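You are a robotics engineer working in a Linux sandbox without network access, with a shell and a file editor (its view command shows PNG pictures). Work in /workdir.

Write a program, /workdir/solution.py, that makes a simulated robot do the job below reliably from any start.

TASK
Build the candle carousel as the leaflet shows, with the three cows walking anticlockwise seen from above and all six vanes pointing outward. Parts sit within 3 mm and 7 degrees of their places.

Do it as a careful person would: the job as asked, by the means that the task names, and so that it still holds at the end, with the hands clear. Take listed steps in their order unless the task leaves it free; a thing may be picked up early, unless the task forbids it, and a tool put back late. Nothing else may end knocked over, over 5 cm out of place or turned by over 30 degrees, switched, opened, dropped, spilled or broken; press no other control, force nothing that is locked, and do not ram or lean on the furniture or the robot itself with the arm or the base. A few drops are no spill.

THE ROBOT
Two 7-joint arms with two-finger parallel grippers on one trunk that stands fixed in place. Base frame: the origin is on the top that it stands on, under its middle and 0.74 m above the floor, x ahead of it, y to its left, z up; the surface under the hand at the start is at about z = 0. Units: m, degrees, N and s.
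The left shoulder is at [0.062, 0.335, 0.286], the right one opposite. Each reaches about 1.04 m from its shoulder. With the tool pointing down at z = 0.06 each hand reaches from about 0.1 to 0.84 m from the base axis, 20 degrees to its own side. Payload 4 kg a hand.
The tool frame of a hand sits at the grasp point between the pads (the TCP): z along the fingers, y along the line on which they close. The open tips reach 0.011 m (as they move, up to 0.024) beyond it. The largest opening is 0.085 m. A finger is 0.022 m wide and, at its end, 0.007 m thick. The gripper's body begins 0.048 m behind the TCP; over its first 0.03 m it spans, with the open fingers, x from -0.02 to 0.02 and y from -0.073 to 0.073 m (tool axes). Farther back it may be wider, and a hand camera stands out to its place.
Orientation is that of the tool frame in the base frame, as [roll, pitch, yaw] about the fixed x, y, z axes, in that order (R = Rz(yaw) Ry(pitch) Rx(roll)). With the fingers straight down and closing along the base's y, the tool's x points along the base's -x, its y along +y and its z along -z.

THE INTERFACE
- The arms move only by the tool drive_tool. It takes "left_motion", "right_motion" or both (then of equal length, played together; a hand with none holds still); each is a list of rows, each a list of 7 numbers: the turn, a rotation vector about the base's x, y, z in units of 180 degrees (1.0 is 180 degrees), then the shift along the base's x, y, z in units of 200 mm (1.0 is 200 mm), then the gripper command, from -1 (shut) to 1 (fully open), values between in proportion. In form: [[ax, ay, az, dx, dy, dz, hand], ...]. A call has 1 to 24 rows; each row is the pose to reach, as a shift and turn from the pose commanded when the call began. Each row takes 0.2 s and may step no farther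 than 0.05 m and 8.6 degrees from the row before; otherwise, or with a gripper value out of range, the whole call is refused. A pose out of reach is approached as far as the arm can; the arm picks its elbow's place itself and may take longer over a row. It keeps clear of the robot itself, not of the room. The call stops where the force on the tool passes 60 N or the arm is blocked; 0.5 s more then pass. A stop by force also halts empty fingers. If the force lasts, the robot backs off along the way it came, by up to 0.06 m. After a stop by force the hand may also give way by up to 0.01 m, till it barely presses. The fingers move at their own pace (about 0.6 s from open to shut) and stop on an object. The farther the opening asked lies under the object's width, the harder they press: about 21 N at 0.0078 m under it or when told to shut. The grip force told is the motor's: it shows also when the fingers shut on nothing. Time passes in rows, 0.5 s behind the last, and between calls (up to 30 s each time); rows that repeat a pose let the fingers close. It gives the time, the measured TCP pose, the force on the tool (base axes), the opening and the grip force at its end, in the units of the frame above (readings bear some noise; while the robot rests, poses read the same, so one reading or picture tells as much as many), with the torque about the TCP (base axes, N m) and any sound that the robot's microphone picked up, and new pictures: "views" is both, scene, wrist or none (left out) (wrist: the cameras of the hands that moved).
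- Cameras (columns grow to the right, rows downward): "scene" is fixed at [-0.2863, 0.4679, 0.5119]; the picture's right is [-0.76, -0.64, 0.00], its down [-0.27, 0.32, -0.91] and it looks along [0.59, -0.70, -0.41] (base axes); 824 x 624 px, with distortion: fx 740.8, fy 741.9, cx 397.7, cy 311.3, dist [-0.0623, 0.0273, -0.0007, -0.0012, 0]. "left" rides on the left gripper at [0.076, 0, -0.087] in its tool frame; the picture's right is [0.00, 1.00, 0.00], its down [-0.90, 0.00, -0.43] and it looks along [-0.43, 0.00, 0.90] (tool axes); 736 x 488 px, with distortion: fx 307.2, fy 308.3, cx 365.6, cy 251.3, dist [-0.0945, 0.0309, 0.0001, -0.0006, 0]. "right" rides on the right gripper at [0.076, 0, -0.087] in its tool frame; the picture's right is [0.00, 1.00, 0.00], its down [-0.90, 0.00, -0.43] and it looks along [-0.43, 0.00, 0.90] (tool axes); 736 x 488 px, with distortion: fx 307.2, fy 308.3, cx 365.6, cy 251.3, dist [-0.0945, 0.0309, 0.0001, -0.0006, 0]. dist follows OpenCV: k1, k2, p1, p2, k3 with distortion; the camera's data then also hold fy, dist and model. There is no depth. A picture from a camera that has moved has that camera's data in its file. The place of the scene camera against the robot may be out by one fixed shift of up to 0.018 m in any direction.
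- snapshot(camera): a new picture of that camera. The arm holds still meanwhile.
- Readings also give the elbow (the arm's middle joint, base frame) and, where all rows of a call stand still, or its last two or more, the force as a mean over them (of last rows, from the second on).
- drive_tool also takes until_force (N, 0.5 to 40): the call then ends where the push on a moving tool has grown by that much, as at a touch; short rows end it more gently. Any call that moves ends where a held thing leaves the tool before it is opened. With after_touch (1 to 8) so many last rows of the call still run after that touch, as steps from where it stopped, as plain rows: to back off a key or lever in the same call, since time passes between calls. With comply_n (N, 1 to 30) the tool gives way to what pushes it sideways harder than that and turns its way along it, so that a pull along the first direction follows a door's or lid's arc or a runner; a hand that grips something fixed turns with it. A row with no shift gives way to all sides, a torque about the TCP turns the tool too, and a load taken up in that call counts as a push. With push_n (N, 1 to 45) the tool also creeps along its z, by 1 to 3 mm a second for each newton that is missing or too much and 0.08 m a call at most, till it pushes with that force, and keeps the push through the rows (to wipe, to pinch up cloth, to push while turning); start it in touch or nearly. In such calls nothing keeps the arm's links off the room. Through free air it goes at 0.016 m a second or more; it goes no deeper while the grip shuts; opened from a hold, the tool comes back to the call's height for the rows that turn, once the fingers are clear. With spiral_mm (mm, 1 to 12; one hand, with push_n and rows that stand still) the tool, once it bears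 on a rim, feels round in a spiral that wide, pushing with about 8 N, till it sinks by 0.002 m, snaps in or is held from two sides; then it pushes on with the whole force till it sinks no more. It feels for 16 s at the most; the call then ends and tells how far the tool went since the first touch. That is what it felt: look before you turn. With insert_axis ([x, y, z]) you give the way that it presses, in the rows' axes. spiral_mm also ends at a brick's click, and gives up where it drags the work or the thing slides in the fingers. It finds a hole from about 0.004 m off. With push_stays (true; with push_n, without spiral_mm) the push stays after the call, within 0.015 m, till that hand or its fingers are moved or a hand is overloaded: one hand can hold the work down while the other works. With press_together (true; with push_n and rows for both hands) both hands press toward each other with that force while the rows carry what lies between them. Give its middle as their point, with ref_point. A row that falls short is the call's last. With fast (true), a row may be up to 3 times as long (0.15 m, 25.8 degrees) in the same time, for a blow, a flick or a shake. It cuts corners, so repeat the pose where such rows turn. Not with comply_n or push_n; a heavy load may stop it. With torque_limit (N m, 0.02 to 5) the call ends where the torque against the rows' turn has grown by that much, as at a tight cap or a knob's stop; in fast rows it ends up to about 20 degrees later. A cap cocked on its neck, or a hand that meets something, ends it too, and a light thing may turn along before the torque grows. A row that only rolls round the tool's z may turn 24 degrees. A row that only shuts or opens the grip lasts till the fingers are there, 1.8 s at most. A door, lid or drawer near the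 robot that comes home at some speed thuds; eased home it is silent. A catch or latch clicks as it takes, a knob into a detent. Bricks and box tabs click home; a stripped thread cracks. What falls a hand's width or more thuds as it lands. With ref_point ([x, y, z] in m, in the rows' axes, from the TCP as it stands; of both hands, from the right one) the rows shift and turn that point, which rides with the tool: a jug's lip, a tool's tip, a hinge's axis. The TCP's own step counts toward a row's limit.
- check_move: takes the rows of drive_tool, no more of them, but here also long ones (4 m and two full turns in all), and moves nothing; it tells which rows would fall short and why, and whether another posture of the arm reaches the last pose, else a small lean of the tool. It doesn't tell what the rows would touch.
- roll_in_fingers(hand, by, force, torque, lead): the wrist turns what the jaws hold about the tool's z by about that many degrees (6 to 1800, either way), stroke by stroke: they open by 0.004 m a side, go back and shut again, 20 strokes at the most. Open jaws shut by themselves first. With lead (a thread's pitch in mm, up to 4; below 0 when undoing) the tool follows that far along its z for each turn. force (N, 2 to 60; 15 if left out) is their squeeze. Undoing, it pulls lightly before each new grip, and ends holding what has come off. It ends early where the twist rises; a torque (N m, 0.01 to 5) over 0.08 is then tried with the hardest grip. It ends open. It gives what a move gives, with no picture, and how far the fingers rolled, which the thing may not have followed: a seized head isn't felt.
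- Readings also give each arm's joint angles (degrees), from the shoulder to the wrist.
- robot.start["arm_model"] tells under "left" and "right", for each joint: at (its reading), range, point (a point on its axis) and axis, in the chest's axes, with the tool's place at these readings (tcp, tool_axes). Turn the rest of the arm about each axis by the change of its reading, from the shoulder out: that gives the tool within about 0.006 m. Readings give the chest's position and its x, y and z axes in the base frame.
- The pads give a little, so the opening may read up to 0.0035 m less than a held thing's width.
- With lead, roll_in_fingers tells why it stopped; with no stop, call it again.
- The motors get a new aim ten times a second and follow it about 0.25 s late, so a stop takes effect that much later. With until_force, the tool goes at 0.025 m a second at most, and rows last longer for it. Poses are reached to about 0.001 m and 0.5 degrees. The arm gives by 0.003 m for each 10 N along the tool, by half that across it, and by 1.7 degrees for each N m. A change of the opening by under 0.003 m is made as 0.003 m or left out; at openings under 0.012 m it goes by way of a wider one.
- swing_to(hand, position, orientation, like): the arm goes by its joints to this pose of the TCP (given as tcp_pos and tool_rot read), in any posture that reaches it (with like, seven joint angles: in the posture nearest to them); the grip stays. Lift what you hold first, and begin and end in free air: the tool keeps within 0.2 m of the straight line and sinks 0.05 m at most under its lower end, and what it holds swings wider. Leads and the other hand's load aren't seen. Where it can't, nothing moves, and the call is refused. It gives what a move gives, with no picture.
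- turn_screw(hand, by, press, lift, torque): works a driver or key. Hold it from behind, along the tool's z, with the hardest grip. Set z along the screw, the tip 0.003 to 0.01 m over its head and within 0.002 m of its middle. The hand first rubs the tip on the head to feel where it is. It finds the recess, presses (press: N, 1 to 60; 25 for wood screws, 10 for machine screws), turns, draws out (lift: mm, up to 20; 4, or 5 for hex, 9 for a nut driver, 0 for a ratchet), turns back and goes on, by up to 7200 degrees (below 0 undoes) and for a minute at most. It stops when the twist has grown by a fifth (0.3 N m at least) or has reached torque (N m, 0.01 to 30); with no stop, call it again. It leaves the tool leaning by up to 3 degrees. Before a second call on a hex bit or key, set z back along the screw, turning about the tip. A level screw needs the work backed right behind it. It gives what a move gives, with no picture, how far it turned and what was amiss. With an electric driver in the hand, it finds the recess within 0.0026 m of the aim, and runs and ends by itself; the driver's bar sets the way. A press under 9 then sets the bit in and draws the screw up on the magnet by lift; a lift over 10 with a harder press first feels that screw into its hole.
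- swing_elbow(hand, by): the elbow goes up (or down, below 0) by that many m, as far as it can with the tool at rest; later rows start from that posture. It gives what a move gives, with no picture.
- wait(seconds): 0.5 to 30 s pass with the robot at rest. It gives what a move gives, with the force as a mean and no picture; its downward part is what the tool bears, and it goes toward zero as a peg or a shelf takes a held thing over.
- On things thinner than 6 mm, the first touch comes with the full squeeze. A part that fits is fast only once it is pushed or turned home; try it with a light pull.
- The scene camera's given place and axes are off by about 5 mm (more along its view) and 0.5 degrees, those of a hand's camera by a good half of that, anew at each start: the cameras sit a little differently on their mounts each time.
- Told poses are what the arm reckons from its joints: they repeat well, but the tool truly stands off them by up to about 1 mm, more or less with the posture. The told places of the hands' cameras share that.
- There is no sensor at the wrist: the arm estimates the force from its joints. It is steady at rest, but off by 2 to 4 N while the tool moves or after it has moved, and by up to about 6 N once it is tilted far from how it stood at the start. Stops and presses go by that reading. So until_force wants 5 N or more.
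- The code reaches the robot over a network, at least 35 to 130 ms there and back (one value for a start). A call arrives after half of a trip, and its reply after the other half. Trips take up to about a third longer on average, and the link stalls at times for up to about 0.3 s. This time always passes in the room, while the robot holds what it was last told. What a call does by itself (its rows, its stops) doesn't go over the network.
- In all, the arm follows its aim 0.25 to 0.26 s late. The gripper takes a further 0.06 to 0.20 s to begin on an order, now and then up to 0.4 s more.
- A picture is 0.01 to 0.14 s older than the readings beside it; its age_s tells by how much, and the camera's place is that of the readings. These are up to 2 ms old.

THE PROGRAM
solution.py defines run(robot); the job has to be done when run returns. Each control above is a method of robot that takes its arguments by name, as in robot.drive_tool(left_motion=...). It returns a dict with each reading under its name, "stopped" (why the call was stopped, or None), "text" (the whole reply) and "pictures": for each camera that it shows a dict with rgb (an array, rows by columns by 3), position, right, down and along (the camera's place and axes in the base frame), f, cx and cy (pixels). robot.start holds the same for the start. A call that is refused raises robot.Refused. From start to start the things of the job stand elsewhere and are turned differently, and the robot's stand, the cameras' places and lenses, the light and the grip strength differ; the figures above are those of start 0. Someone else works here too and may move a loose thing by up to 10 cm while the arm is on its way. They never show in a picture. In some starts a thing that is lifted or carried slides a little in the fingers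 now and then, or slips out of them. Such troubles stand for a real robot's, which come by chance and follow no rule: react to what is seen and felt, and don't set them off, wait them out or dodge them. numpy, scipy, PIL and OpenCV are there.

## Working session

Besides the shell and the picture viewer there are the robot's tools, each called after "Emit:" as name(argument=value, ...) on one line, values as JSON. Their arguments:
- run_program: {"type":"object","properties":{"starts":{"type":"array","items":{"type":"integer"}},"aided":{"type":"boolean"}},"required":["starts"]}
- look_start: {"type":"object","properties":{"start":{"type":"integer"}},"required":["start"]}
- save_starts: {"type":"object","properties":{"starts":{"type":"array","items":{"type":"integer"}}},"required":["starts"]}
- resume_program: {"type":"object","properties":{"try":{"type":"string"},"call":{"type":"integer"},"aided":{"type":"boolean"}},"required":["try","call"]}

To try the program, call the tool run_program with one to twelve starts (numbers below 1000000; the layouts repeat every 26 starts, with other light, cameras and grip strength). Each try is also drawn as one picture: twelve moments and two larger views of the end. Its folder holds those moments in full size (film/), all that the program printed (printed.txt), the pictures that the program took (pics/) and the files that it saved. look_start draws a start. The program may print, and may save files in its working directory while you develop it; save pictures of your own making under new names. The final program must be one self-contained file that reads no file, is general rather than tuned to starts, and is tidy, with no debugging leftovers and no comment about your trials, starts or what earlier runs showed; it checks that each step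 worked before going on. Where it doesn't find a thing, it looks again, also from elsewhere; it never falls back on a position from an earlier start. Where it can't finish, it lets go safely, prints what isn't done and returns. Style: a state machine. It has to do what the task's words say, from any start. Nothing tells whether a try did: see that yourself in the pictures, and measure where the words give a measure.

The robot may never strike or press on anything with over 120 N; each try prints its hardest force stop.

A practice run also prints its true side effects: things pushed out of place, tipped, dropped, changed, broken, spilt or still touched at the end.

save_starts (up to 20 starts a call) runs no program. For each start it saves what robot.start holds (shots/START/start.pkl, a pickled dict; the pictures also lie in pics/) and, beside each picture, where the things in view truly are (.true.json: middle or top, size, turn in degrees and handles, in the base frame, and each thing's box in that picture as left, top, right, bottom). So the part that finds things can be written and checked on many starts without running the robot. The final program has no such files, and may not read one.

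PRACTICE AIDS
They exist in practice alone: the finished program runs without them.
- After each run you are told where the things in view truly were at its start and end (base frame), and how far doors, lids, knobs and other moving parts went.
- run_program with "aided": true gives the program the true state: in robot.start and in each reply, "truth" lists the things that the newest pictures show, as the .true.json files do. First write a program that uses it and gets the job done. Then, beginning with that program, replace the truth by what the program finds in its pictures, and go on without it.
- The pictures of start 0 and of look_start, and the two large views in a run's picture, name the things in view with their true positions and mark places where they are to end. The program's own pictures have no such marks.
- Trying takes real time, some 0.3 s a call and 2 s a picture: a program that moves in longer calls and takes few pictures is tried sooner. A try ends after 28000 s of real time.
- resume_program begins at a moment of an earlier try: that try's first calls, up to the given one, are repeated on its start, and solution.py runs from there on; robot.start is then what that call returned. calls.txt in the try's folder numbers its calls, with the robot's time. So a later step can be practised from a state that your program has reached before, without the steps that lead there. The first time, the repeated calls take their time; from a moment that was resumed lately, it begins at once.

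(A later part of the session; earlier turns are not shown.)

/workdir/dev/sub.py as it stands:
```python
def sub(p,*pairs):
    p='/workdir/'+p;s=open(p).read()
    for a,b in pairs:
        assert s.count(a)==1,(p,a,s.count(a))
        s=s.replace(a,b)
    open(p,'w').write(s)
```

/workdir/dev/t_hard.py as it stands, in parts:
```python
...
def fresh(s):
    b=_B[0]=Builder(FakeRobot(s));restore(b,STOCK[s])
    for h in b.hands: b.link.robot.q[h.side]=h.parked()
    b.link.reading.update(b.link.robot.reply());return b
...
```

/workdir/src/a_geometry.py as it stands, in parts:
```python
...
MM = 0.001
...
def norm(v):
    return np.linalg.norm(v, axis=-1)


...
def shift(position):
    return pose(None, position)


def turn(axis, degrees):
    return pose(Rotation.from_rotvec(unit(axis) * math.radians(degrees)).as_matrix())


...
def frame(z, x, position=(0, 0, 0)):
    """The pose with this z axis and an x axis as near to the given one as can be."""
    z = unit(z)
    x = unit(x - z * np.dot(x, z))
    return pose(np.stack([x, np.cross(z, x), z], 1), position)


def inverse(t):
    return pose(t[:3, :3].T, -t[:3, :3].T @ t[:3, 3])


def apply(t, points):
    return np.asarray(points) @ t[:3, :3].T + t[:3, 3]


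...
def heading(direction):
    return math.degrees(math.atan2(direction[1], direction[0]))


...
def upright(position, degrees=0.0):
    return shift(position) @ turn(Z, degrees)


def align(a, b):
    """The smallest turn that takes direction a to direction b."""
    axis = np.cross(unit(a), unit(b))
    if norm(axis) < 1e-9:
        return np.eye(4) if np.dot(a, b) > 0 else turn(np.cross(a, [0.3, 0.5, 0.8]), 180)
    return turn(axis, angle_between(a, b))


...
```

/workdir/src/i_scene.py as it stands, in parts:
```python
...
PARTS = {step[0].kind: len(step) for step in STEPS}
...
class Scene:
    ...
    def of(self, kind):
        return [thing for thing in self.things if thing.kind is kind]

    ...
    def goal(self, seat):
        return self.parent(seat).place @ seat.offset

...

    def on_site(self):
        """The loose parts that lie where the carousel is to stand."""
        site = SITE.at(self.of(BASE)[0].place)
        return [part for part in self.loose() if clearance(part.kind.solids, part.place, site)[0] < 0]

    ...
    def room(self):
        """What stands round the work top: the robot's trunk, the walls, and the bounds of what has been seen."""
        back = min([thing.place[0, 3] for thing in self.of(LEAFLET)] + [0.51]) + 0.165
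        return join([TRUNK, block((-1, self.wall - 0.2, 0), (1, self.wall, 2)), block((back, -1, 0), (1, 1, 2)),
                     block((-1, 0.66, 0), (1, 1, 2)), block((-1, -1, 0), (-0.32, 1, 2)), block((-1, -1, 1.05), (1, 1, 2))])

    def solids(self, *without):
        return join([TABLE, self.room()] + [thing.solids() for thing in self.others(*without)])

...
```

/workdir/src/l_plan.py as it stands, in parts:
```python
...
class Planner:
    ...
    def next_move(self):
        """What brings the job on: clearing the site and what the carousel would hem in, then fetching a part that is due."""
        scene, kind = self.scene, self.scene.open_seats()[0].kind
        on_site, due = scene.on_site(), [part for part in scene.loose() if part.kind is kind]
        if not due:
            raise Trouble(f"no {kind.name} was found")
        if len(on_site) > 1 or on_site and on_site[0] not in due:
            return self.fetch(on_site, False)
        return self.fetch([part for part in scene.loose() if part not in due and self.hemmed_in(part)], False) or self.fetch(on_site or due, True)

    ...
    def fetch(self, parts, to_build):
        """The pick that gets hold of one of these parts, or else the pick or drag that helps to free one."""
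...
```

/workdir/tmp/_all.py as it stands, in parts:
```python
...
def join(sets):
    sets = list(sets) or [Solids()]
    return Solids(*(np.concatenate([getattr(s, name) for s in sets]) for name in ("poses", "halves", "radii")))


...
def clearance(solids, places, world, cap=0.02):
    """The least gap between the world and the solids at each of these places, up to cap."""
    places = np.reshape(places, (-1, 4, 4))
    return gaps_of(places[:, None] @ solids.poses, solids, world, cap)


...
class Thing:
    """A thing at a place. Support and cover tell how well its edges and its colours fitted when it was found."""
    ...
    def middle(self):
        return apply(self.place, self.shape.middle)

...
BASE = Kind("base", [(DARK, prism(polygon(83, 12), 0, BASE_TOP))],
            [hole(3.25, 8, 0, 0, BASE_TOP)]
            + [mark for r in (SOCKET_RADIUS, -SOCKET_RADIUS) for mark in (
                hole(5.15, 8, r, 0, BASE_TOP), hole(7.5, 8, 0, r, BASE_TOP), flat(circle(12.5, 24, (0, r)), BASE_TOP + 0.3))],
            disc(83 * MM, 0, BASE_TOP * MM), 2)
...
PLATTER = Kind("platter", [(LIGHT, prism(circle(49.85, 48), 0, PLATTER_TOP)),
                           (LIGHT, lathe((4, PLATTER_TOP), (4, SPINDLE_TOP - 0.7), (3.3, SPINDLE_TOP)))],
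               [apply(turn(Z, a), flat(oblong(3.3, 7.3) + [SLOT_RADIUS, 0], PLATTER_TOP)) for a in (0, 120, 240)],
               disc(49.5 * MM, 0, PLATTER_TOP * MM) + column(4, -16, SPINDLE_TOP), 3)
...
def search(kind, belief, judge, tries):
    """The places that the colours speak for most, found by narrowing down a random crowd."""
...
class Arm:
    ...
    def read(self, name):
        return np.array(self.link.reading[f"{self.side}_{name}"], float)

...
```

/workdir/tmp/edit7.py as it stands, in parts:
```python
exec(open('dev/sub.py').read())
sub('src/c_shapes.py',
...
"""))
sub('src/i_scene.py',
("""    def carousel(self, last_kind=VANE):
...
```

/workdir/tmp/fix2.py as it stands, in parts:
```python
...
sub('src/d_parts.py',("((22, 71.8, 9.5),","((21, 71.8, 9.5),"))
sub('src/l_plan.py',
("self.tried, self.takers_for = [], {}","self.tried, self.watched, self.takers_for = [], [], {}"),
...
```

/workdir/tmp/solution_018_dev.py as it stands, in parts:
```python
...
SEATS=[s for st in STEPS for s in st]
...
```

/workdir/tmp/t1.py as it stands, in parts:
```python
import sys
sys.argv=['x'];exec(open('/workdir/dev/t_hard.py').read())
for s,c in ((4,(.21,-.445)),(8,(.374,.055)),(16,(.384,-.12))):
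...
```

View /workdir/tmp/m.png

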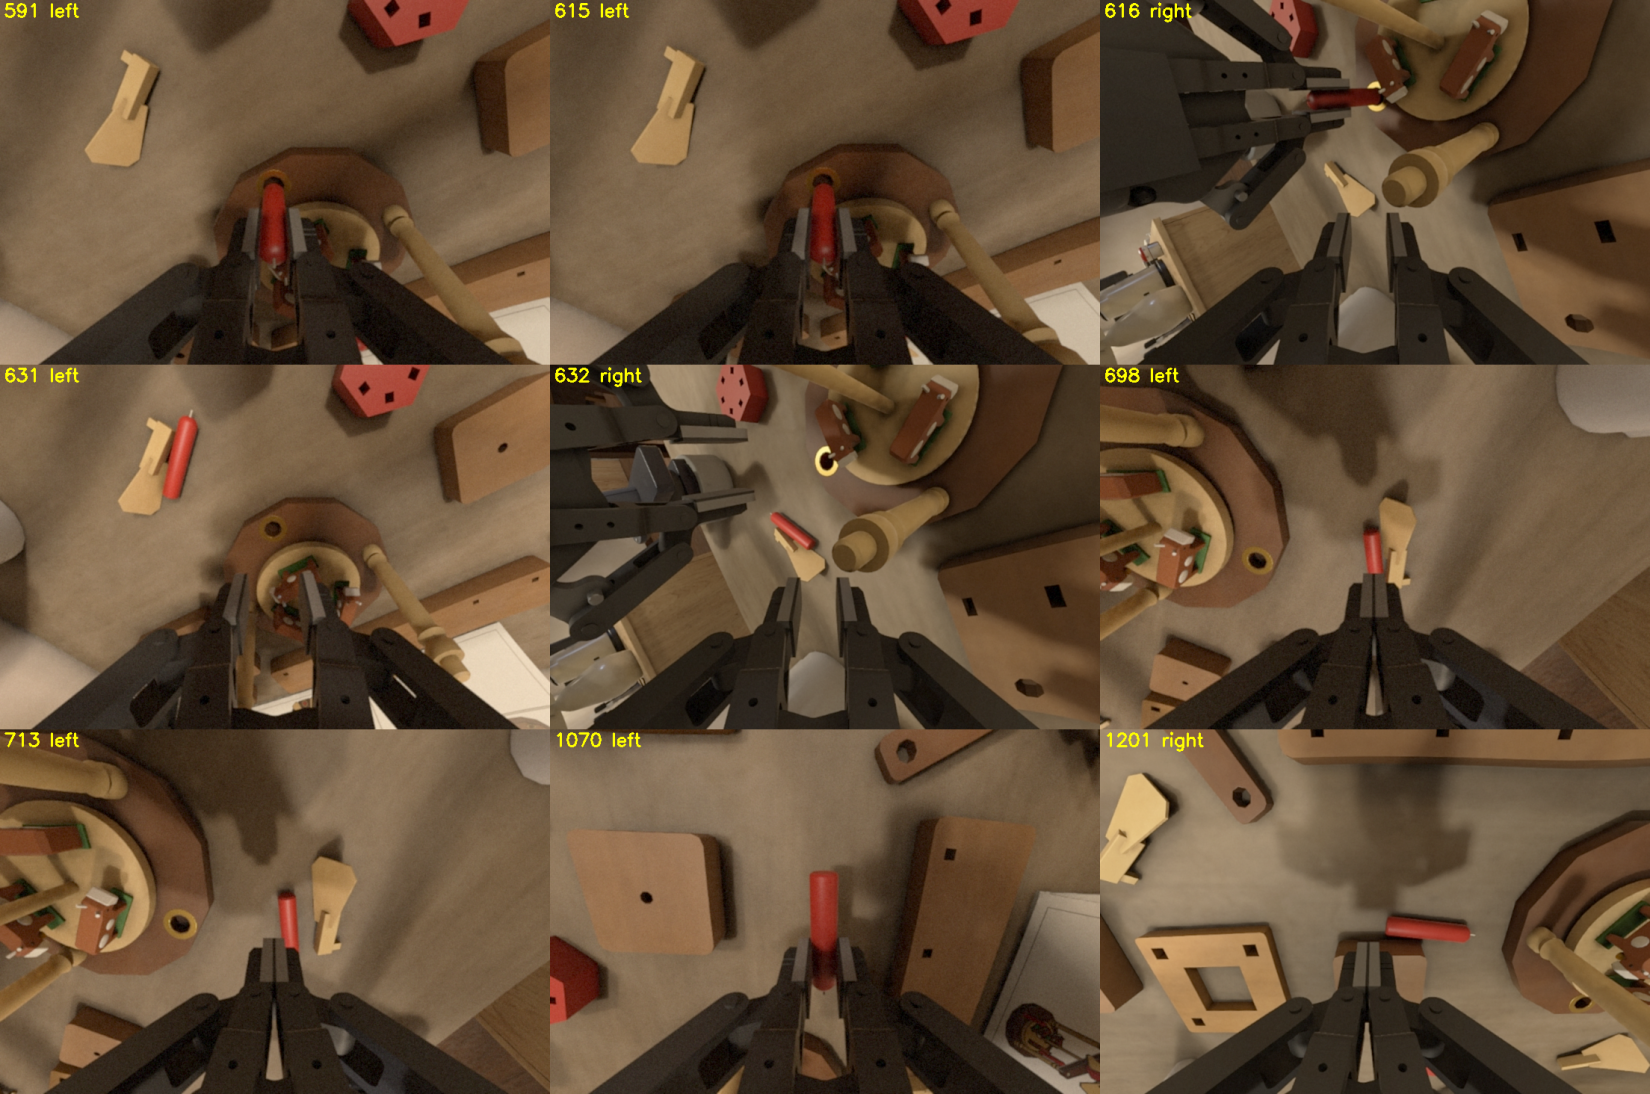

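```bash
cd /workdir && cat src/j_grasps.py && sed -n 1,99p src/d_parts.py | grep -n "CANDLE\|PILLAR =\|HUB =\|CROSSBAR =\|PLATTER =" ; grep -n "def tip_reach" -A8 src/*.py; ls dev
```

```text
# ------------------------------------------------------------------ ways to hold a part

STAND_OFF = 0.05
ROUND = range(0, 360, 15)


def patch(x, y, z):
    """Points spread over a face or line; each coordinate is a number or a range in millimetres."""
    spans = [np.linspace(*span, 5) if np.ndim(span) else [span] for span in (x, y, z)]
    return MM * np.array(list(itertools.product(*spans)), float)


def pinch(one, other, closing, back, pitches=ROUND, turns=(0,), final=False, cost=0.0, depths=(-2, 0.5, 3, 6, 10), sides=(-9, -5, 0, 5, 9)):
    """Grasps in which the pads close along an axis on two faces. The hand stands toward back, pitched about
    that axis; the point between the faces lies so many millimetres deep and aside on the pads."""
    middle, width = (one.mean(0) + other.mean(0)) / 2, round(abs((one.mean(0) - other.mean(0)) @ closing), 4)
    tip, grasps = tip_reach(width), []
    for pitch, sign, depth, side in itertools.product(pitches, (1, -1), depths, sides):
        z = -apply(turn(closing, pitch), back)
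        tool = frame(z, sign * np.cross(closing, z), middle) @ shift((side * MM, 0, depth * MM - tip))
        held = min(np.minimum(tip - seen[:, 2], 0.011 - np.abs(seen[:, 0])).max() for seen in (apply(inverse(tool), face) for face in (one, other)))
        if held > 2.4 * MM:
            grasps += [(turn(Z, degrees) @ tool, width, cost + np.interp(held / MM, (2.4, 4.5, 7), (2, 0.5, 0)) + 0.03 * abs(side), final) for degrees in turns]
    return grasps


def across(axis, half, x, y, z):
    """Two faces that lie so far to either side of a patch."""
    return patch(x, y, z) + half * MM * axis, patch(x, y, z) - half * MM * axis, axis


def root_edges(degrees):
    """The two long edges of a vane's root that the pads meet when they close at this roll, and the direction of the hand."""
    closing = apply(turn(X, degrees), Y)
    corner = np.sign(closing) * [0, 4.8, 6.2]
    return *(patch((1, 19), sign * corner[1], 6.2 + sign * corner[2]) for sign in (1, -1)), closing, np.cross(X, closing)


HALF, SLOPES = range(0, 180, 15), (-135, -120, -90, -60, -45, 45, 60, 90, 120, 135)
FAMILIES = {
    PLATTER: [pinch(*across(Y, 4, 0, 0, (106, 130)), Z, [0], HALF, True, 0, [18], [0]),
              pinch(*across(Y, 4, 0, 0, (90, 120)), Z, [-60, -40, -20, 20, 40, 60], HALF[::2], True, 0.5, [5, 12], [0]),
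              pinch(*across(Y, 4, 0, 0, (40, 60)), Z, [-90, -60, 60, 90], HALF[::2], False, 1, [8], [0])],
    COW: [pinch(patch(23.4, (-4, 4), 22.7), patch(-18.7, (-4, 4), (19, 24)), X, Z, final=True),
          pinch(*across(Y, 6, (-14, 6), 0, (15, 25)), Z, final=True, cost=0.2, depths=(3, 8, 12), sides=(-5, 0, 5)),
          pinch(patch(14.2, (-5, 5), 1.4), patch(-20.8, (-5, 5), 1.4), X, Z, cost=0.6, sides=(-7, 0, 7)),
          pinch(*across(Y, 6.9, (-14, 8), 0, 1.4), -Z, range(-60, 61, 15), cost=0.8, depths=(3, 6), sides=[0]),
          pinch(patch((-5, 5), (-2, 2), 28), patch((-5, 5), (-2, 2), -9), Z, Y, cost=0.8, depths=(3, 6), sides=[0])],
    PILLAR: [pinch(*across(Y, 9, 0, 0, (98, 112)), Z, range(-20, 21, 10), HALF, True, 0, [10], [0]),
             pinch(*across(Y, 7, 0, 0, (45, 70)), Z, SLOPES, HALF[::2], True, 0.5, (0.5, 4, 8), (-5, 0, 5))],
    CANDLE: [pinch(*across(Y, 7, 0, 0, (28, 48)), Z, range(-30, 31, 15), HALF, True, 0, [12], [0]),
             pinch(*across(Y, 7, 0, 0, (22, 46)), Z, SLOPES, HALF[::2], True, 0.5, (0.5, 4, 8), (-5, 0, 5))],
    CROSSBAR: [pinch(*across(Y, 12, (x - 9, x + 9), 0, (2, 10)), Z, final=True, cost=abs(x) / 60, depths=(0.5, 3.5), sides=[0])
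               for x in (-40, -20, 0, 20, 40)]
    + [pinch(*across(Z, 6, (x - 9, x + 9), (-9, 9), 6), Y, cost=1, depths=(-2, 6), sides=[0]) for x in (-30, 30)],
    HUB: [pinch(*across(X, 27, 0, (-9, 9), (3, 22)), Z, turns=(0, 60, 120), final=True, depths=(-2, 2, 7), sides=(-5, 0, 5)),
          pinch(*across(Z, 12.5, (-20, 20), (-20, 20), 12.5), X, ROUND[::2], cost=1, depths=(-10, 0), sides=[0])],
    VANE: [pinch(*across(Y, 4.8, (-3, 15.5), 0, (1.5, 11)), Z, final=True, depths=(0.5, 3, 5), sides=(-6, -3, 0, 3, 6)),
           pinch(apply(BLADE, patch(71.8, (-9, 9), 0)), patch(-4.9, (-3.5, 3.5), (2, 11)), X, Z, cost=0.3),
           pinch(patch((-2, 2), (-2, 2), 12.4), patch((-2, 2), (-2, 2), -8.6), Z, Y, cost=0.6, depths=(2, 4), sides=(-5, 0, 5)),
           pinch(*across(Z, 6.2, (8, 24), (-4, 4), 6.2), Y, cost=0.6, depths=(0.5, 3), sides=(-2, 0)),
           pinch(*across(X, 3, 0, (-2, 2), (-7.5, -2)), Z, cost=2.2, depths=(0.5, 3), sides=(-8, -4, 0, 4, 8)),
           pinch(*(apply(BLADE, patch((46, 64), (-12, 12), z)) for z in (1, -1)), BLADE[:3, 2], BLADE[:3, 1],
                 cost=0.8, depths=(-6, 0, 6), sides=[0]),
           pinch(*across(Y, 4.8, (16, 32), 0, (1, 5)), -Z, range(-45, 46, 15), cost=1, depths=(1, 2.5), sides=(-4, 0, 4))]
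    + [pinch(*root_edges(roll), [side + pitch for side in (0, 180) for pitch in range(-45, 46, 15)],
             cost=1.2 if roll == 52 else 1.8, depths=(3, 5, 7), sides=(-8, -4, 0, 4, 8)) for roll in (18, 35, 52, 72, 110, 128, 155)]}


class Grasps:
    """Ways to hold a part: tool poses in its frame, the widths held and opened to, and which can build it in."""

    def __init__(self, *columns):
        self.columns = self.tools, self.widths, self.openings, self.costs, self.final = [np.asarray(column) for column in columns]

    def __getitem__(self, chosen):
        return Grasps(*(column[np.atleast_1d(chosen)] for column in self.columns))

    def __len__(self):
        return len(self.costs)

    def __add__(self, other):
        return Grasps(*map(np.concatenate, zip(self.columns, other.columns)))

    def best(self, costs, each, most=1000):
        """The indices of the cheapest grasps, with only so many from each direction."""
        ways = np.column_stack([self.tools[:, :3, 1:3].reshape(-1, 6).round(2), 10 * self.widths]) + 0.0
        ways, counts, chosen = np.unique(ways, axis=0, return_inverse=True)[1].ravel(), collections.Counter(), []
        for i in np.argsort(costs, kind="stable")[:np.isfinite(costs).sum()]:
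            counts[ways[i]] += 1
            if counts[ways[i]] <= each:
                chosen.append(i)
        return np.array(chosen[:most], int)

    def gaps(self, place, world, openings, steps):
        """The least gap of the hand to the world, at these steps along the tool."""
        gaps = np.full(len(self), 0.012)
        for opening, step in itertools.product(np.unique(openings), steps):
            which = np.flatnonzero((openings == opening) & (gaps > -0.002))
            gaps[which] = np.minimum(gaps[which], clearance(hand_solids(opening), place @ self.tools[which] @ shift(step * Z), world, 0.012))
        return gaps

    def room(self, place, world):
        """The least gap of the hand while it comes, shuts and lifts, or the other way round."""
        return np.min([self.gaps(place, world, self.openings, [0, -0.02, -STAND_OFF]), self.gaps(place, world, self.widths, [0]),
                       self.gaps(shift(0.025 * Z) @ place, world, self.widths, [0])], 0)

    def strain(self, place, world, most_lean=70):
        """What speaks against holding a part so at a place: nearness to other things, and lean."""
        lean = np.degrees(np.arccos(np.clip(-(place @ self.tools)[:, 2, 2], -1, 1)))
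        strain, good = np.full(len(self), np.inf), lean < most_lean
        gaps = self[good].room(place, world)
        strain[good] = np.where(gaps > 0.8 * MM, 0.002 / np.maximum(gaps, 0.5 * MM) + (lean[good] / 50) ** 2, np.inf)
        return strain

    def building(self, kind, place, world):
        """The strain of building a part in at a place, and more as far as it is hidden there from the hand's camera."""
        strain, marks = self.strain(place, world, 55), apply(shift(0.012 * Z) @ place, kind.shape.patches[0][::6])
        hiding = Hulls.around(world.only(norm(world.poses[:, :3, 3] - place[:3, 3]) < 0.16))
        for i in np.flatnonzero(np.isfinite(strain)):
            strain[i] += 3 * hiding.hide(marks, apply(shift(0.012 * Z) @ place @ self.tools[i], CAMERA[:3, 3]), MM).mean()
        return strain

    def passing(self, takers):
        """What speaks against passing the part from each of these grasps to each of the takers."""
        strain = np.full((len(self), len(takers)), np.inf)
        for i, (tool, opening) in enumerate(zip(self.tools, self.openings)):
            apart = np.degrees(np.arccos(np.clip(takers.tools[:, :3, 2] @ tool[:3, 2], -1, 1)))
            good = np.flatnonzero(apart > 65)
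            giver = join([hand_solids(self.widths[i]), hand_solids(opening), finger_solids(opening).at(shift(-0.02 * Z))]).at(tool)
            gaps = np.minimum(takers[good].gaps(np.eye(4), giver, takers.openings[good], [0, -0.02, -STAND_OFF]),
                              takers[good].gaps(np.eye(4), giver, takers.widths[good], [0]))
            strain[i, good] = np.where(gaps > 3 * MM, 0.008 / np.maximum(gaps, MM) + ((apart[good] - 100) / 80) ** 2, np.inf)
        return strain


@functools.cache
def grasps_of(kind):
    grasps = Grasps(*zip(*[(tool, width, min(width + 2 * spare, OPEN), cost + extra, final)
                           for family in FAMILIES[kind] for tool, width, cost, final in family
                           for spare, extra in ((0.007, 0), (0.003, 0.5), (0.002, 1.2))[:2 + (kind is VANE)] if not extra or width < 0.075]))
    return grasps[(grasps.gaps(np.eye(4), kind.solids, grasps.widths + 3.7 * MM, [0]) > MM)
                  & (grasps.gaps(np.eye(4), kind.solids, grasps.openings, [0.003, -0.015, -0.03]) > MM)]
49:PLATTER = Kind("platter", [(LIGHT, prism(circle(49.85, 48), 0, PLATTER_TOP)),
64:PILLAR = Kind("pillar", [(LIGHT, lathe(*profile)) for profile in (
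70:CANDLE = Kind("candle", [(RED, lathe((7, -12), (7, 49.5), (6.4, 52), (4.8, 54), (2, 54.6)))], solids=column(7, -12, 56), symmetry=0,
73:CROSSBAR = Kind("crossbar", [(DARK, prism(oblong(82, 12, 5.3), 0, 12))],
78:HUB = Kind("hub", [(RED, prism(polygon(27, 6), 0, HUB_TOP))],
92:CANDLE_TRAY = Kind("candle tray", [(BROWN, prism(oblong(62.6, 60, 6.5), 0, TRAY_TOP))], symmetry=2)
src/b_solids.py:98:def tip_reach(opening):
src/b_solids.py-99-    """How far the finger tips stand beyond the TCP; they swing on links as they open."""
src/b_solids.py-100-    return math.sqrt(0.0575 ** 2 - (opening / 2 - 0.0057) ** 2) - 0.033
src/b_solids.py-101-
src/b_solids.py-102-
src/b_solids.py-103-def pad_solids(opening):
src/b_solids.py-104-    h, tip = opening / 2, tip_reach(opening)
src/b_solids.py-105-    pad = block((-0.011, h, tip - 0.0375), (0.011, h + 0.0075, tip))
src/b_solids.py-106-    return pad + pad.at(turn(Z, 180))
base0.py
build.py
crop.py
ctx.sh
dims.py
dimshapes.py
draw.py
ends.py
fake.py
gmm.py
label.py
label2.py
lib.py
mont.py
old_grasps.py
plan.py
rehearse.sh
replay.py
stats.py
sub.py
t_calls.py
t_fake.py
t_find.py
t_grips.py
t_hard.py
t_key.py
t_seats.py
t_tones.py
tl.py
x_close.py
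x_dev.py
x_fine.py
x_survey.py
x_where.py
```

```bash
cd /workdir && sed -n 588,632p runs/026_start209/calls.txt | awk '{printf "%s:%s:%s ",$1,$2,substr($4,1,5)}'; echo; python3 - <<'EOF'
import cv2,numpy as np,json
def crop(n,s,c,h):
    im=cv2.imread(f'runs/026_start209/pics/{n}_{s}.png');im=im[c[1]-h:c[1]+h,c[0]-h:c[0]+h]
    im=cv2.resize((255*(im/255)**.6).astype('u1'),(400,400),interpolation=cv2.INTER_CUBIC);cv2.putText(im,str(n),(5,22),0,.8,(0,255,255),2);return im
for n,s in ((591,'left'),(600,'left'),(603,'left'),(606,'left'),(609,'left'),(612,'left'),(615,'left'),(631,'left')): print(n,json.load(open(f'runs/026_start209/pics/{n}_{s}.json'))['position'])
a=np.hstack([crop(n,'left',(366,290),80) for n in (591,603,609,615)]);b=np.hstack([crop(n,'right',(340,130),80) for n in (592,604,610,616)])
cv2.imwrite('tmp/m.png',np.vstack([a,b]))
EOF
python3 dev/tl.py 026_start209 780 990
```

```text
588:881.8:swing 589:885.0:swing 590:889.4:swing 591:890.9:drive 592:891.0:snaps 593:894.9:swing 594:895.0:snaps 595:897.3:swing 596:899.5:swing 597:899.6:snaps 598:906.1:swing 599:912.5:swing 600:912.5:snaps 601:914.9:swing 602:917.1:swing 603:917.2:snaps 604:921.0:swing 605:921.1:snaps 606:923.3:swing 607:925.6:swing 608:927.7:swing 609:929.8:swing 610:932.5:swing 611:935.0:swing 612:936.6:drive 613:936.7:snaps 614:939.8:swing 615:943.1:swing 616:943.2:snaps 617:947.8:swing 618:952.1:swing 619:952.2:snaps 620:955.6:swing 621:959.0:swing 622:959.1:snaps 623:963.4:swing 624:967.5:swing 625:971.6:swing 626:975.7:swing 627:975.8:snaps 628:981.2:swing 629:981.3:snaps 630:987.2:swing 631:987.3:snaps 632:988.6:swing 
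591 [0.1439, -0.0404, 0.1674]
600 [0.1437, -0.0402, 0.1679]
603 [0.1411, -0.0386, 0.1638]
606 [0.1424, -0.0404, 0.1672]
609 [0.1451, -0.0408, 0.1675]
612 [0.1448, -0.0407, 0.1679]
615 [0.1363, -0.0408, 0.1653]
631 [0.1323, -0.0397, 0.2052]
497r@780(40,-23,19) 505r@787(43,-8,20) 506l@793(35,10,13) 508r@799(43,-8,18) 509l@801(35,10,13) 511r@802(43,-8,17) 512l@803(35,10,13) 514r@807(43,-8,17) 515l@808(35,10,13) 517r@811(43,-8,17) 518l@815(35,10,13) 520r@818(43,-8,17) 521l@826(35,10,13) 523r@827(43,-8,17) 524l@827(35,10,13) 530r@831(43,-8,17) 531l@833(35,10,13) 533r@833(42,-8,17) 534l@835(35,10,13) 553r@846(42,-8,21) 554l@846(35,10,13) 560l@849(34,-23,21) 565l@853(34,-23,20) 573l@859(15,-4,20) 574r@859(32,-14,20) 576l@861(15,-4,18) 577r@862(32,-14,20) 579l@865(15,-5,18) 580r@865(32,-14,20) 582l@867(15,-5,18) 583r@869(32,-14,20) 585l@874(14,-4,17) 586r@878(32,-14,20) 588l@882(14,-4,17) 589r@885(32,-14,20) 591l@891(14,-4,17) 592r@891(32,-14,20) 600l@912(14,-4,17) 601r@915(32,-14,20) 603l@917(14,-4,16) 604r@921(32,-14,20) 606l@923(14,-4,17) 607r@926(32,-14,20) 609l@930(15,-4,17) 610r@932(32,-14,20) 612l@937(14,-4,17) 613r@937(32,-14,20) 615l@943(14,-4,17) 616r@943(32,-14,20) 631l@987(13,-4,21) 632r@989(32,-14,20)
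```

View /workdir/tmp/m.png

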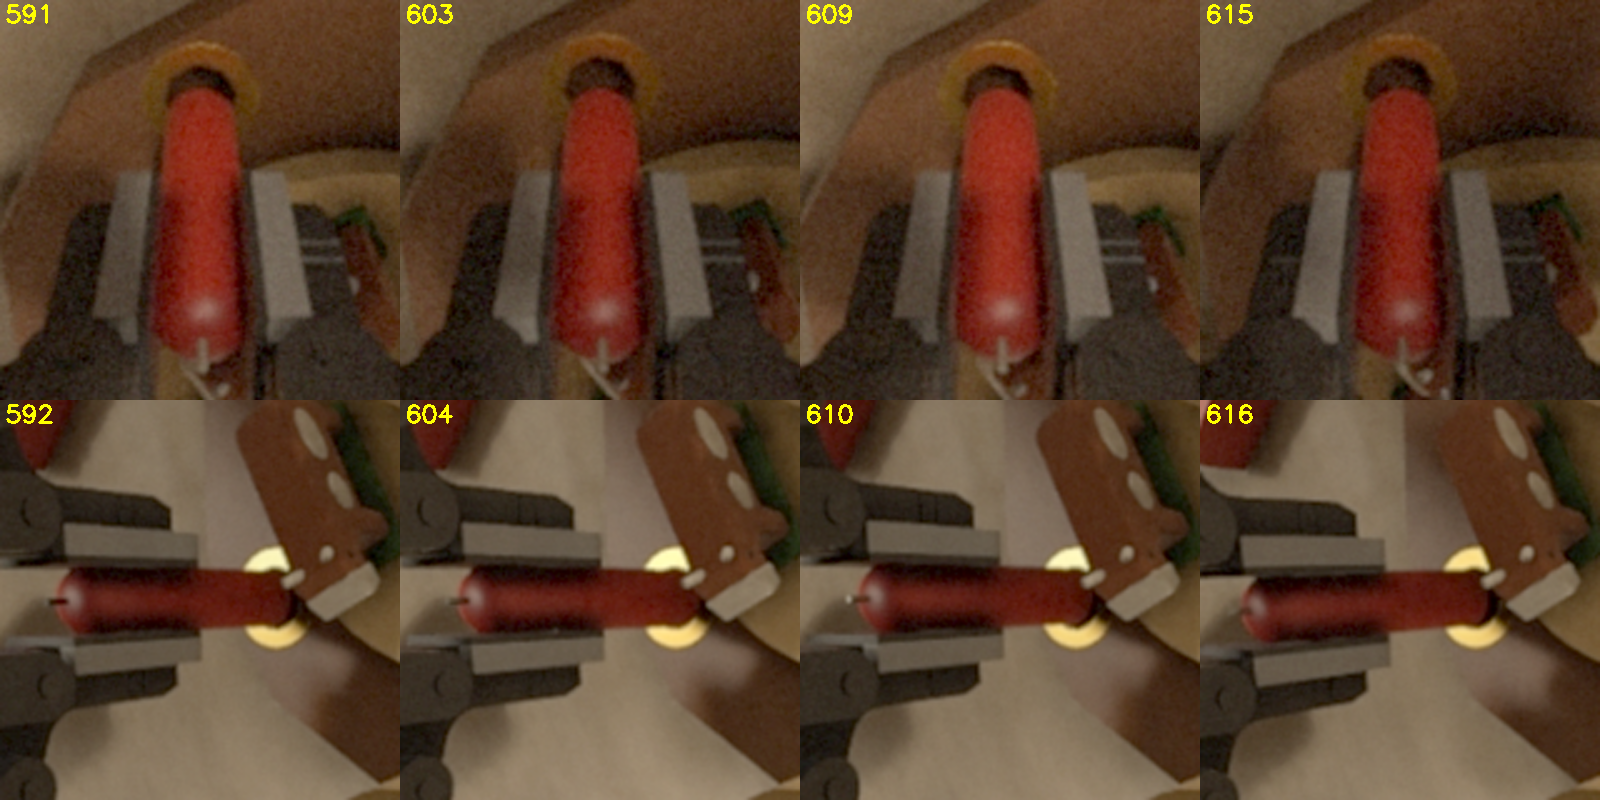

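```bash
cd /workdir && cat > tmp/t_ent.py <<'EOF'
import glob,re,collections,numpy as np
R=collections.defaultdict(list)
for f in sorted(glob.glob('runs/01[7-9]_*/log.txt')+glob.glob('runs/02[0-5]_*/log.txt')):
    L=open(f).read().split('\n');looks=[]
    for i,l in enumerate(L):
        if 'INSERT' in l: looks=[]
        m=re.search(r'\| off \((\S+) (\S+) (\S+) / (\S+) (\S+) (\S+)\)',l)
        if m: looks.append([float(x) for x in m.groups()])
        m=re.search(r'ENTER (\w+) (\d) \[.*\] (\w+) \((\S+) (\S+) (\S+) /',l)
        if m:
            nxt=' '.join(L[i+1:i+4]);after=re.search(r'\| off \((\S+) (\S+) (\S+) /',nxt)
            R[m[1]].append(dict(f=f[5:-8],n=l.split()[0],ok=m[3],z=float(m[6]),gate=int(m[2]),looks=len(looks),last=looks[-1] if looks else None,rel='RELEASE' in L[i+1],tr='TROUBLE' in nxt,after=after and float(after[3])));looks=[]
for k,rs in R.items():
    rel=[r for r in rs if r['ok']=='IN' and (r['gate']==1 or k!='crossbar')]
    z=np.array([r['z'] for r in rel])
    print(k,len(rs),'in',len(rel),'z pct',np.percentile(z,[0,5,50,95,100]).round(1),'6looks',sum(r['looks']>=6 for r in rs),'of which in',sum(r['looks']>=6 and r['ok']=='IN' for r in rs))
    for r in rel:
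        if r['z']>2.6 or r['tr']: print('    short',r['f'],r['n'],r['z'],'after',r['after'],'TROUBLE' if r['tr'] else '')
    o=[(round(float(np.hypot(*r['last'][:2])),1),round(float(np.hypot(*r['last'][3:5])),1),r['ok'][0]) for r in rs if r['looks']>=6]
    print('    worst last',sorted(o)[::-1][:8],sorted(o,key=lambda x:-x[1])[:5])
EOF
python3 tmp/t_ent.py
```

```text
platter 53 in 50 z pct [-0.5 -0.4 -0.1  0.2  0.8] 6looks 17 of which in 17
    worst last [(1.2, 0.3, 'I'), (0.7, 0.2, 'I'), (0.7, 0.2, 'I'), (0.6, 0.3, 'I'), (0.6, 0.3, 'I'), (0.6, 0.3, 'I'), (0.6, 0.2, 'I'), (0.6, 0.2, 'I')] [(1.2, 0.3, 'I'), (0.6, 0.3, 'I'), (0.5, 0.3, 'I'), (0.6, 0.3, 'I'), (0.6, 0.3, 'I')]
cow 167 in 146 z pct [-0.7 -0.4  0.   0.7  3.2] 6looks 21 of which in 11
    short 017_start35 [235 3.2 after 0.2 
    worst last [(2.2, 1.6, 'r'), (1.5, 2.0, 'r'), (1.5, 0.6, 'r'), (1.4, 1.7, 'r'), (1.1, 1.6, 'I'), (1.0, 0.4, 'I'), (0.8, 1.6, 'r'), (0.8, 0.5, 'r')] [(1.5, 2.0, 'r'), (1.4, 1.7, 'r'), (0.8, 1.6, 'r'), (2.2, 1.6, 'r'), (1.1, 1.6, 'I')]
pillar 130 in 123 z pct [-3.2 -0.4  0.1  0.5  2.6] 6looks 33 of which in 28
    short 020_start127 [528 -3.2 after -5.1 TROUBLE
    worst last [(1.4, 0.6, 'r'), (1.2, 0.5, 'r'), (1.2, 0.3, 'I'), (1.1, 0.4, 'r'), (1.1, 0.4, 'I'), (0.9, 0.7, 'I'), (0.9, 0.4, 'r'), (0.9, 0.3, 'I')] [(0.9, 0.7, 'I'), (1.4, 0.6, 'r'), (1.2, 0.5, 'r'), (0.8, 0.4, 'I'), (0.4, 0.4, 'I')]
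candle 155 in 121 z pct [-3.2 -0.7  1.2  1.8  7.9] 6looks 22 of which in 11
    short 017_start32 [599 7.9 after 8.4 TROUBLE
    worst last [(2.6, 3.4, 'r'), (1.6, 1.1, 'r'), (1.6, 0.4, 'r'), (0.9, 0.1, 'r'), (0.8, 0.5, 'r'), (0.8, 0.5, 'r'), (0.8, 0.3, 'r'), (0.6, 0.3, 'I')] [(2.6, 3.4, 'r'), (1.6, 1.1, 'r'), (0.3, 1.0, 'I'), (0.5, 0.8, 'I'), (0.4, 0.5, 'r')]
crossbar 99 in 47 z pct [-0.8 -0.4  0.   0.3  0.4] 6looks 43 of which in 38
    worst last [(2.2, 0.1, 'r'), (2.1, 0.3, 'r'), (1.7, 0.4, 'r'), (1.7, 0.4, 'I'), (1.7, 0.2, 'I'), (1.5, 0.2, 'r'), (1.2, 0.2, 'I'), (1.2, 0.1, 'I')] [(0.2, 2.2, 'I'), (0.6, 1.7, 'I'), (0.3, 0.8, 'I'), (0.3, 0.5, 'I'), (0.3, 0.4, 'r')]
hub 74 in 47 z pct [-0.1  0.1  0.6  1.4  2.4] 6looks 9 of which in 5
    worst last [(2.7, 1.2, 'r'), (2.6, 0.2, 'r'), (1.5, 0.4, 'r'), (1.0, 0.2, 'r'), (0.8, 0.1, 'I'), (0.7, 0.2, 'I'), (0.4, 0.4, 'I'), (0.4, 0.0, 'I')] [(2.7, 1.2, 'r'), (0.4, 0.4, 'I'), (1.5, 0.4, 'r'), (2.6, 0.2, 'r'), (1.0, 0.2, 'r')]
vane 327 in 276 z pct [-2.6 -1.  -0.5  0.1  1.9] 6looks 25 of which in 18
    short 017_start49 [1156 -0.7 after 5.6 TROUBLE
    short 018_start59 [767 -0.7 after 2.9 TROUBLE
    short 018_start67 [1072 -0.1 after 3.6 TROUBLE
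    short 018_start69 [1162 -1.0 after 4.5 TROUBLE
    short 018_start72 [1190 -0.9 after -2.7 TROUBLE
    worst last [(1.8, 2.4, 'r'), (1.1, 0.1, 'r'), (0.7, 0.3, 'r'), (0.6, 1.9, 'I'), (0.6, 1.8, 'I'), (0.6, 1.5, 'r'), (0.6, 0.3, 'r'), (0.5, 0.6, 'I')] [(1.8, 2.4, 'r'), (0.6, 1.9, 'I'), (0.6, 1.8, 'I'), (0.6, 1.5, 'r'), (0.2, 1.0, 'I')]
```

```bash
cd /workdir && export OPENBLAS_NUM_THREADS=1 && sed -n 1,99p src/d_parts.py && cat dev/t_hard.py | head -40 && ls runs | grep "^020" | tr '\n' ' '
```

```text
# ------------------------------------------------------------------ the parts of the kit and the things round it

class Kind:
    """What a part looks like and what room it takes, in its own frame, which has z up when it is built in.
    Twins are turns after which it looks much the same."""

    def __init__(self, name, pieces, marks=(), solids=None, symmetry=1, twins=()):
        self.name, self.shape, self.symmetry, self.twins = name, Shape(pieces, marks), symmetry, twins
        self.solids = solids or join(block(points.min(0), points.max(0)) for _, points in pieces)


class Thing:
    """A thing at a place. Support and cover tell how well its edges and its colours fitted when it was found."""

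    def __init__(self, kind, place):
        self.kind, self.shape, self.place = kind, kind.shape, place
        self.support = self.cover = self.score = 0.0

    @property
    def middle(self):
        return apply(self.place, self.shape.middle)

    def solids(self):
        return self.kind.solids.at(self.place)


def spot(x, z, length, height):
    return sideways(circle(1, 12) * [length, height] + [x, z], 6)


def hole(half, sides, x, y, z, phase=0):
    return flat(polygon(half, sides, (x, y), phase), z)


def column(radius, low, high):
    return disc(radius * MM, low * MM, high * MM, 8)


BASE_TOP, SOCKET_RADIUS = 18, 69
BASE = Kind("base", [(DARK, prism(polygon(83, 12), 0, BASE_TOP))],
            [hole(3.25, 8, 0, 0, BASE_TOP)]
            + [mark for r in (SOCKET_RADIUS, -SOCKET_RADIUS) for mark in (
                hole(5.15, 8, r, 0, BASE_TOP), hole(7.5, 8, 0, r, BASE_TOP), flat(circle(12.5, 24, (0, r)), BASE_TOP + 0.3))],
            disc(83 * MM, 0, BASE_TOP * MM), 2)

PLATTER_TOP, SPINDLE_TOP, SLOT_RADIUS = 9.5, 142, 31
PLATTER = Kind("platter", [(LIGHT, prism(circle(49.85, 48), 0, PLATTER_TOP)),
                           (LIGHT, lathe((4, PLATTER_TOP), (4, SPINDLE_TOP - 0.7), (3.3, SPINDLE_TOP)))],
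               [apply(turn(Z, a), flat(oblong(3.3, 7.3) + [SLOT_RADIUS, 0], PLATTER_TOP)) for a in (0, 120, 240)],
               disc(49.5 * MM, 0, PLATTER_TOP * MM) + column(4, -16, SPINDLE_TOP), 3)

COW = Kind("cow", [(HIDE, sideways([(-18.7, 12.3), (10.4, 12.3), (10.4, 28), (-16.7, 28), (-18.7, 26)], 5.75)),
                   (HIDE, sideways([(10.4, 18), (17.7, 19.5), (19.8, 27.3), (16.5, 30.2), (10.4, 28)], 5.75)),
                   (WHITE, sideways([(19.8, 27.3), (23.4, 22.7), (21.2, 18.3), (17.7, 19.5)], 6)),
                   (HIDE, sideways([(-18.3, 2.8), (-14.8, 2.8), (-13.8, 12.3), (-18.7, 12.3)], 5.75)),
                   (HIDE, sideways([(5.6, 2.8), (9.2, 2.8), (10.4, 12.3), (4.6, 12.3)], 5.75)),
                   (GREEN, cuboid(-20.8, 14.2, -6.9, 6.9, 0, 2.8)), (GREEN, cuboid(-7, 7, -3, 3, -9, 0)),
                   (WHITE, spot(-9.7, 20.8, 5.2, 3.9)), (WHITE, spot(2.3, 18.5, 3.8, 3.4))],
           twins=[about(-2 * MM * X, turn(Z, 180))])

PILLAR_SHOULDER = 115
PILLAR = Kind("pillar", [(LIGHT, lathe(*profile)) for profile in (
    ((9, 0), (9, 7), (6.5, 10)), ((6.5, 12), (8.45, 16), (6.5, 20)), ((7, 10), (7, 105)), ((6.5, 95), (8.45, 99), (6.5, 103)),
    ((6.5, 104.5), (9, 107), (9, PILLAR_SHOULDER)), ((4.9, PILLAR_SHOULDER), (4.9, 125), (3.9, 126)),
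    ((3.9, -11), (4.9, -10), (4.9, 0)))],
    solids=column(4.9, -11, 126) + column(7, 20, 95) + column(9, 0, 20) + column(9, 95, PILLAR_SHOULDER), symmetry=0)

CANDLE = Kind("candle", [(RED, lathe((7, -12), (7, 49.5), (6.4, 52), (4.8, 54), (2, 54.6)))], solids=column(7, -12, 56), symmetry=0,
              twins=[about(21 * MM * Z, turn(X, 180))])

CROSSBAR = Kind("crossbar", [(DARK, prism(oblong(82, 12, 5.3), 0, 12))],
                [mark for half, x in ((4.95, 0), (5.6, SOCKET_RADIUS), (5.6, -SOCKET_RADIUS))
                 for mark in (hole(half, 8, x, 0, 12), hole(half, 8, x, 0, 0)[::-1])], symmetry=2)

HUB_TOP, VANE_RADIUS = 25, 19
HUB = Kind("hub", [(RED, prism(polygon(27, 6), 0, HUB_TOP))],
           [apply(turn(Z, a), hole(3.2, 4, VANE_RADIUS, 0, HUB_TOP)) for a in range(0, 360, 60)], disc(27 * MM, 0, HUB_TOP * MM, 6), 6,
           [about(HUB_TOP / 2 * MM * Z, turn(X, 180))])

BLADE = shift((0, 0, 10.2 * MM)) @ turn(X, 28)
VANE = Kind("vane", [(LIGHT, cuboid(-4.9, 33.5, -4.8, 4.8, 0, 12.4)), (LIGHT, cuboid(-3, 3, -3, 3, -8.6, 0)),
                     (LIGHT, apply(BLADE, prism(np.array([(22, 8), (63.9, 18), (71.8, 12), (71.8, -12), (63.9, -18), (22, -8)]), -0.95, 0.95)))],
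            solids=join([block((-0.0049, -0.0048, 0), (0.0335, 0.0048, 0.0124)), block((-0.003, -0.003, -0.0086), (0.003, 0.003, 0))]
                        + [block((x0 * MM, -w * MM, -MM), (x1 * MM, w * MM, MM)).at(BLADE)
                           for x0, x1, w in ((22, 71.8, 9.5), (32, 71.8, 12), (43, 69, 15), (54, 66, 17.5))]),
            twins=[about(9 * MM * Z, turn(X, 180)), about(7 * MM * Z, turn(X, 180))])

TRAY_TOP = 23.7
RACK = Kind("vane rack", [(BROWN, prism(oblong(32, 178, 6.5), 0, TRAY_TOP))], symmetry=2)
CANDLE_TRAY = Kind("candle tray", [(BROWN, prism(oblong(62.6, 60, 6.5), 0, TRAY_TOP))], symmetry=2)
PILLAR_TRAY = Kind("pillar tray", [(BROWN, prism(oblong(50, 23, 6.5), 0, TRAY_TOP))], symmetry=2)
STAND = Kind("platter stand", [(BROWN, prism(oblong(35, 35, 6.5), 0, TRAY_TOP))], [hole(3.25, 8, 0, 0, TRAY_TOP)], symmetry=4)
FRAME = Kind("lantern frame", [(BROWN, apply(turn(Z, a), cuboid(24, 56.5, -56.5, 24, 0, 11.8))) for a in range(0, 360, 90)], symmetry=4)
PANE_RACK = Kind("pane rack", [(BROWN, prism(oblong(100, 45, 6.5), 0, 27))], symmetry=2, solids=join([
    block((-0.1, -0.045, 0), (0.1, 0.045, 0.027)), block((-0.085, -0.04, 0), (0.085, 0.05, 0.135)), block((-0.2, 0.05, 0), (0.2, 0.5, 0.2))]))
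LEAFLET = Kind("leaflet", [(WHITE, sideways([(0, 0), (160, 277), (160, 0)], 208))],
               solids=block((0, -0.21, -0.01), (0.12, 0.21, 0.325)).at(turn(Y, 30)))
__name__='x';exec(open('/workdir/dev/t_fake.py').read())
def fresh(s):
    b=_B[0]=Builder(FakeRobot(s));restore(b,STOCK[s])
    for h in b.hands: b.link.robot.q[h.side]=h.parked()
    b.link.reading.update(b.link.robot.reply());return b
if sys.argv[0].endswith('t_hard.py'):
  for s in map(int,sys.argv[1:]):
    b=fresh(s);sc=b.scene;allt=list(sc.things);fixed=[t for t in allt if t.kind not in PARTS];out=[]
    car=[];sc.things=list(fixed)
    for seat in SEATS: sc.things.append(Thing(seat.kind,sc.goal(seat)));car.append(sc.things[-1])
    for p in [t for t in allt if t.kind in PARTS]:
        sc.things=fixed+[p];a=b.planner.pick(p,False)
        last=[k for k,t in enumerate(car) if t.kind is p.kind][-1]
        sc.things=fixed+[p]+car[:last];c=b.planner.pick(p,False) if p.kind in (COW,VANE,HUB,CROSSBAR) else a
        if not a or a.cost>4 or not c: out.append(f"{p.kind.name}({p.middle[0]*1e3:.0f},{p.middle[1]*1e3:.0f},{p.middle[2]*1e3:.0f}){'XXX' if not a else f'{a.cost:.1f}'}{'' if c else 'd'}")
    print(s,f'wall {sc.wall*1e3:.0f}',*out,flush=True)
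020_start105 020_start108 020_start109 020_start111 020_start113 020_start114 020_start117 020_start119 020_start122 020_start125 020_start127 020_start129 
```

```bash
cd /workdir && export OPENBLAS_NUM_THREADS=1 && python3 - <<'EOF'
exec(open('dev/sub.py').read())
sub('src/l_plan.py',("""        on_site, due = scene.on_site(), [part for part in scene.loose() if part.kind is kind]
""","""        scene.level_round_parts()
        on_site, due = scene.on_site(), [part for part in scene.loose() if part.kind is kind]
"""))
sub('src/i_scene.py',("""    def on_site(self):
""","""    def level_round_parts(self):
        \"\"\"A round part is the same however it is rolled: take it so that the fingers can close level on it as it lies.\"\"\"
        for part in self.loose():
            if not part.kind.symmetry and abs(part.place[2, 2]) < 0.9:
                part.place = part.place @ turn(Z, heading(part.place[2]))

    def on_site(self):
"""))
EOF
grep -n "def heading" -A3 src/a_geometry.py
cat > dev/t_rest.py <<'EOF'
# every rest pose of every kind at random free spots: what does the planner do?
exec(open('/workdir/dev/t_hard.py').read())
from scipy.spatial import ConvexHull
import time
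def rests(kind):
    pts=np.vstack(list(kind.shape.pieces)+([MM*np.array([[3*np.cos(a),3*np.sin(a),-16] for a in np.arange(0,6.2,.8)])] if kind is PLATTER else []))
    vol=[ConvexHull(p).volume for p in kind.shape.pieces];com=np.average([p[ConvexHull(p).vertices].mean(0) for p in kind.shape.pieces],0,weights=vol)
    H=ConvexHull(pts);out=[]
    for eq in H.equations:
        n=eq[:3]
        if any(n@m>.995 for m,_ in out): continue
        on=pts[np.abs(pts@n+eq[3])<2e-4];F=frame(n,np.cross(n,[.3,.5,.81]));P=apply(inverse(F),on)[:,:2];c=apply(inverse(F),com)[:2]
        try: e=ConvexHull(P).equations
        except Exception: continue
        if (e[:,:2]@c+e[:,2]).max()<(-1e-4 if not kind.symmetry or kind is PLATTER else -6e-4): out.append((n,shift(-eq[3]*Z)@align(n,-Z) if n[2]<.999 else shift(-eq[3]*Z)@turn(X,180)))
    if not kind.symmetry or kind is PLATTER:
        o2=[]
        for n,T in out:
            if not any(abs(n[2]-m[2])<.05 for m,_ in o2): o2.append((n,T))
        out=o2
    return out
def stage(s,kind):
    b=fresh(s);sc=b.scene;keep=[t for t in sc.things if t.kind not in PARTS];later=list(PARTS)[list(PARTS).index(kind)+1:]
    loose=[t for t in sc.things if t.kind in later];sc.things=keep
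    last=[k for k,seat in enumerate(SEATS) if seat.kind is kind][-1]
    for seat in SEATS[:last]:
        t=Thing(seat.kind,sc.goal(seat));sc.things.append(t);sc.built[seat]=t
    sc.things+=[t for t in loose if norm((t.middle-sc.of(BASE)[0].middle)[:2])>.13]
    return b
if __name__=='x' and sys.argv[0].endswith('t_rest.py'):
  N=int(sys.argv[1]);rng=np.random.default_rng(1)
  for name in sys.argv[2:]:
    kind=globals()[name]
    for n,T in rests(kind):
        out=[];t0=time.time()
        for k in range(N):
            b=stage(int(rng.integers(26)),kind);sc=b.scene;world=join([sc.room(),b.hands[0].columns]+[t.solids() for t in sc.things])
            for _ in range(3000):
                P=upright((rng.uniform(.1,.5),rng.uniform(-.45,.28),0),rng.uniform(0,360))@T@(turn(Z,rng.uniform(0,360)) if not kind.symmetry or kind is PLATTER else np.eye(4))
                if clearance(kind.solids,P,world)[0]>.006: break
            p=Thing(kind,P);sc.things.append(p);sc.level_round_parts();r=b.planner.fetch([p],True)
            out.append('NONE' if not r else 'drag' if isinstance(r,Drag) else 'other' if r.part is not p else f'{r.cost:.1f}' if r.to_build else 'aside')
            if not out[-1][0].isdigit(): out[-1]+=f'({p.middle[0]*100:.0f},{p.middle[1]*100:.0f})'
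        print(name,'down',n.round(2),*out,f'{time.time()-t0:.0f}s',flush=True)
EOF
(timeout 560 python3 dev/t_rest.py 10 CANDLE PILLAR > tmp/o1.txt 2>&1 &) ; timeout 560 python3 dev/t_rest.py 6 HUB CROSSBAR PLATTER > tmp/o2.txt 2>&1; cat tmp/o1.txt tmp/o2.txt
```

```text
99:def heading(direction):
100-    return math.degrees(math.atan2(direction[1], direction[0]))
101-
102-
CANDLE down [ 0.97 -0.26 -0.  ] aside(50,-36) aside(9,10) aside(18,-28) aside(29,-38) drag(45,-42) aside(40,-36) aside(45,16) aside(44,27) aside(14,17) drag(9,-24) 252s
CANDLE down [ 0.  0. -1.] 1.4 1.6 1.0 1.0 1.0 2.2 1.3 1.3 1.7 0.9 23s
HUB down [ 0.  0. -1.] 0.8 0.9 1.3 1.2 1.7 0.8 10s
HUB down [ 1. -0.  0.] 5.3 5.3 5.5 6.0 3.1 5.5 99s
HUB down [ 0.5   0.87 -0.  ] 3.2 4.0 5.4 5.6 4.0 5.4 69s
HUB down [-0.5  -0.87 -0.  ] 8.5 5.5 5.5 5.4 5.3 5.3 120s
HUB down [ 0.5  -0.87  0.  ] 5.3 4.8 5.4 5.4 5.3 3.9 97s
HUB down [ 0. -0.  1.] 5.0 4.9 4.8 5.0 4.8 4.7 124s
```

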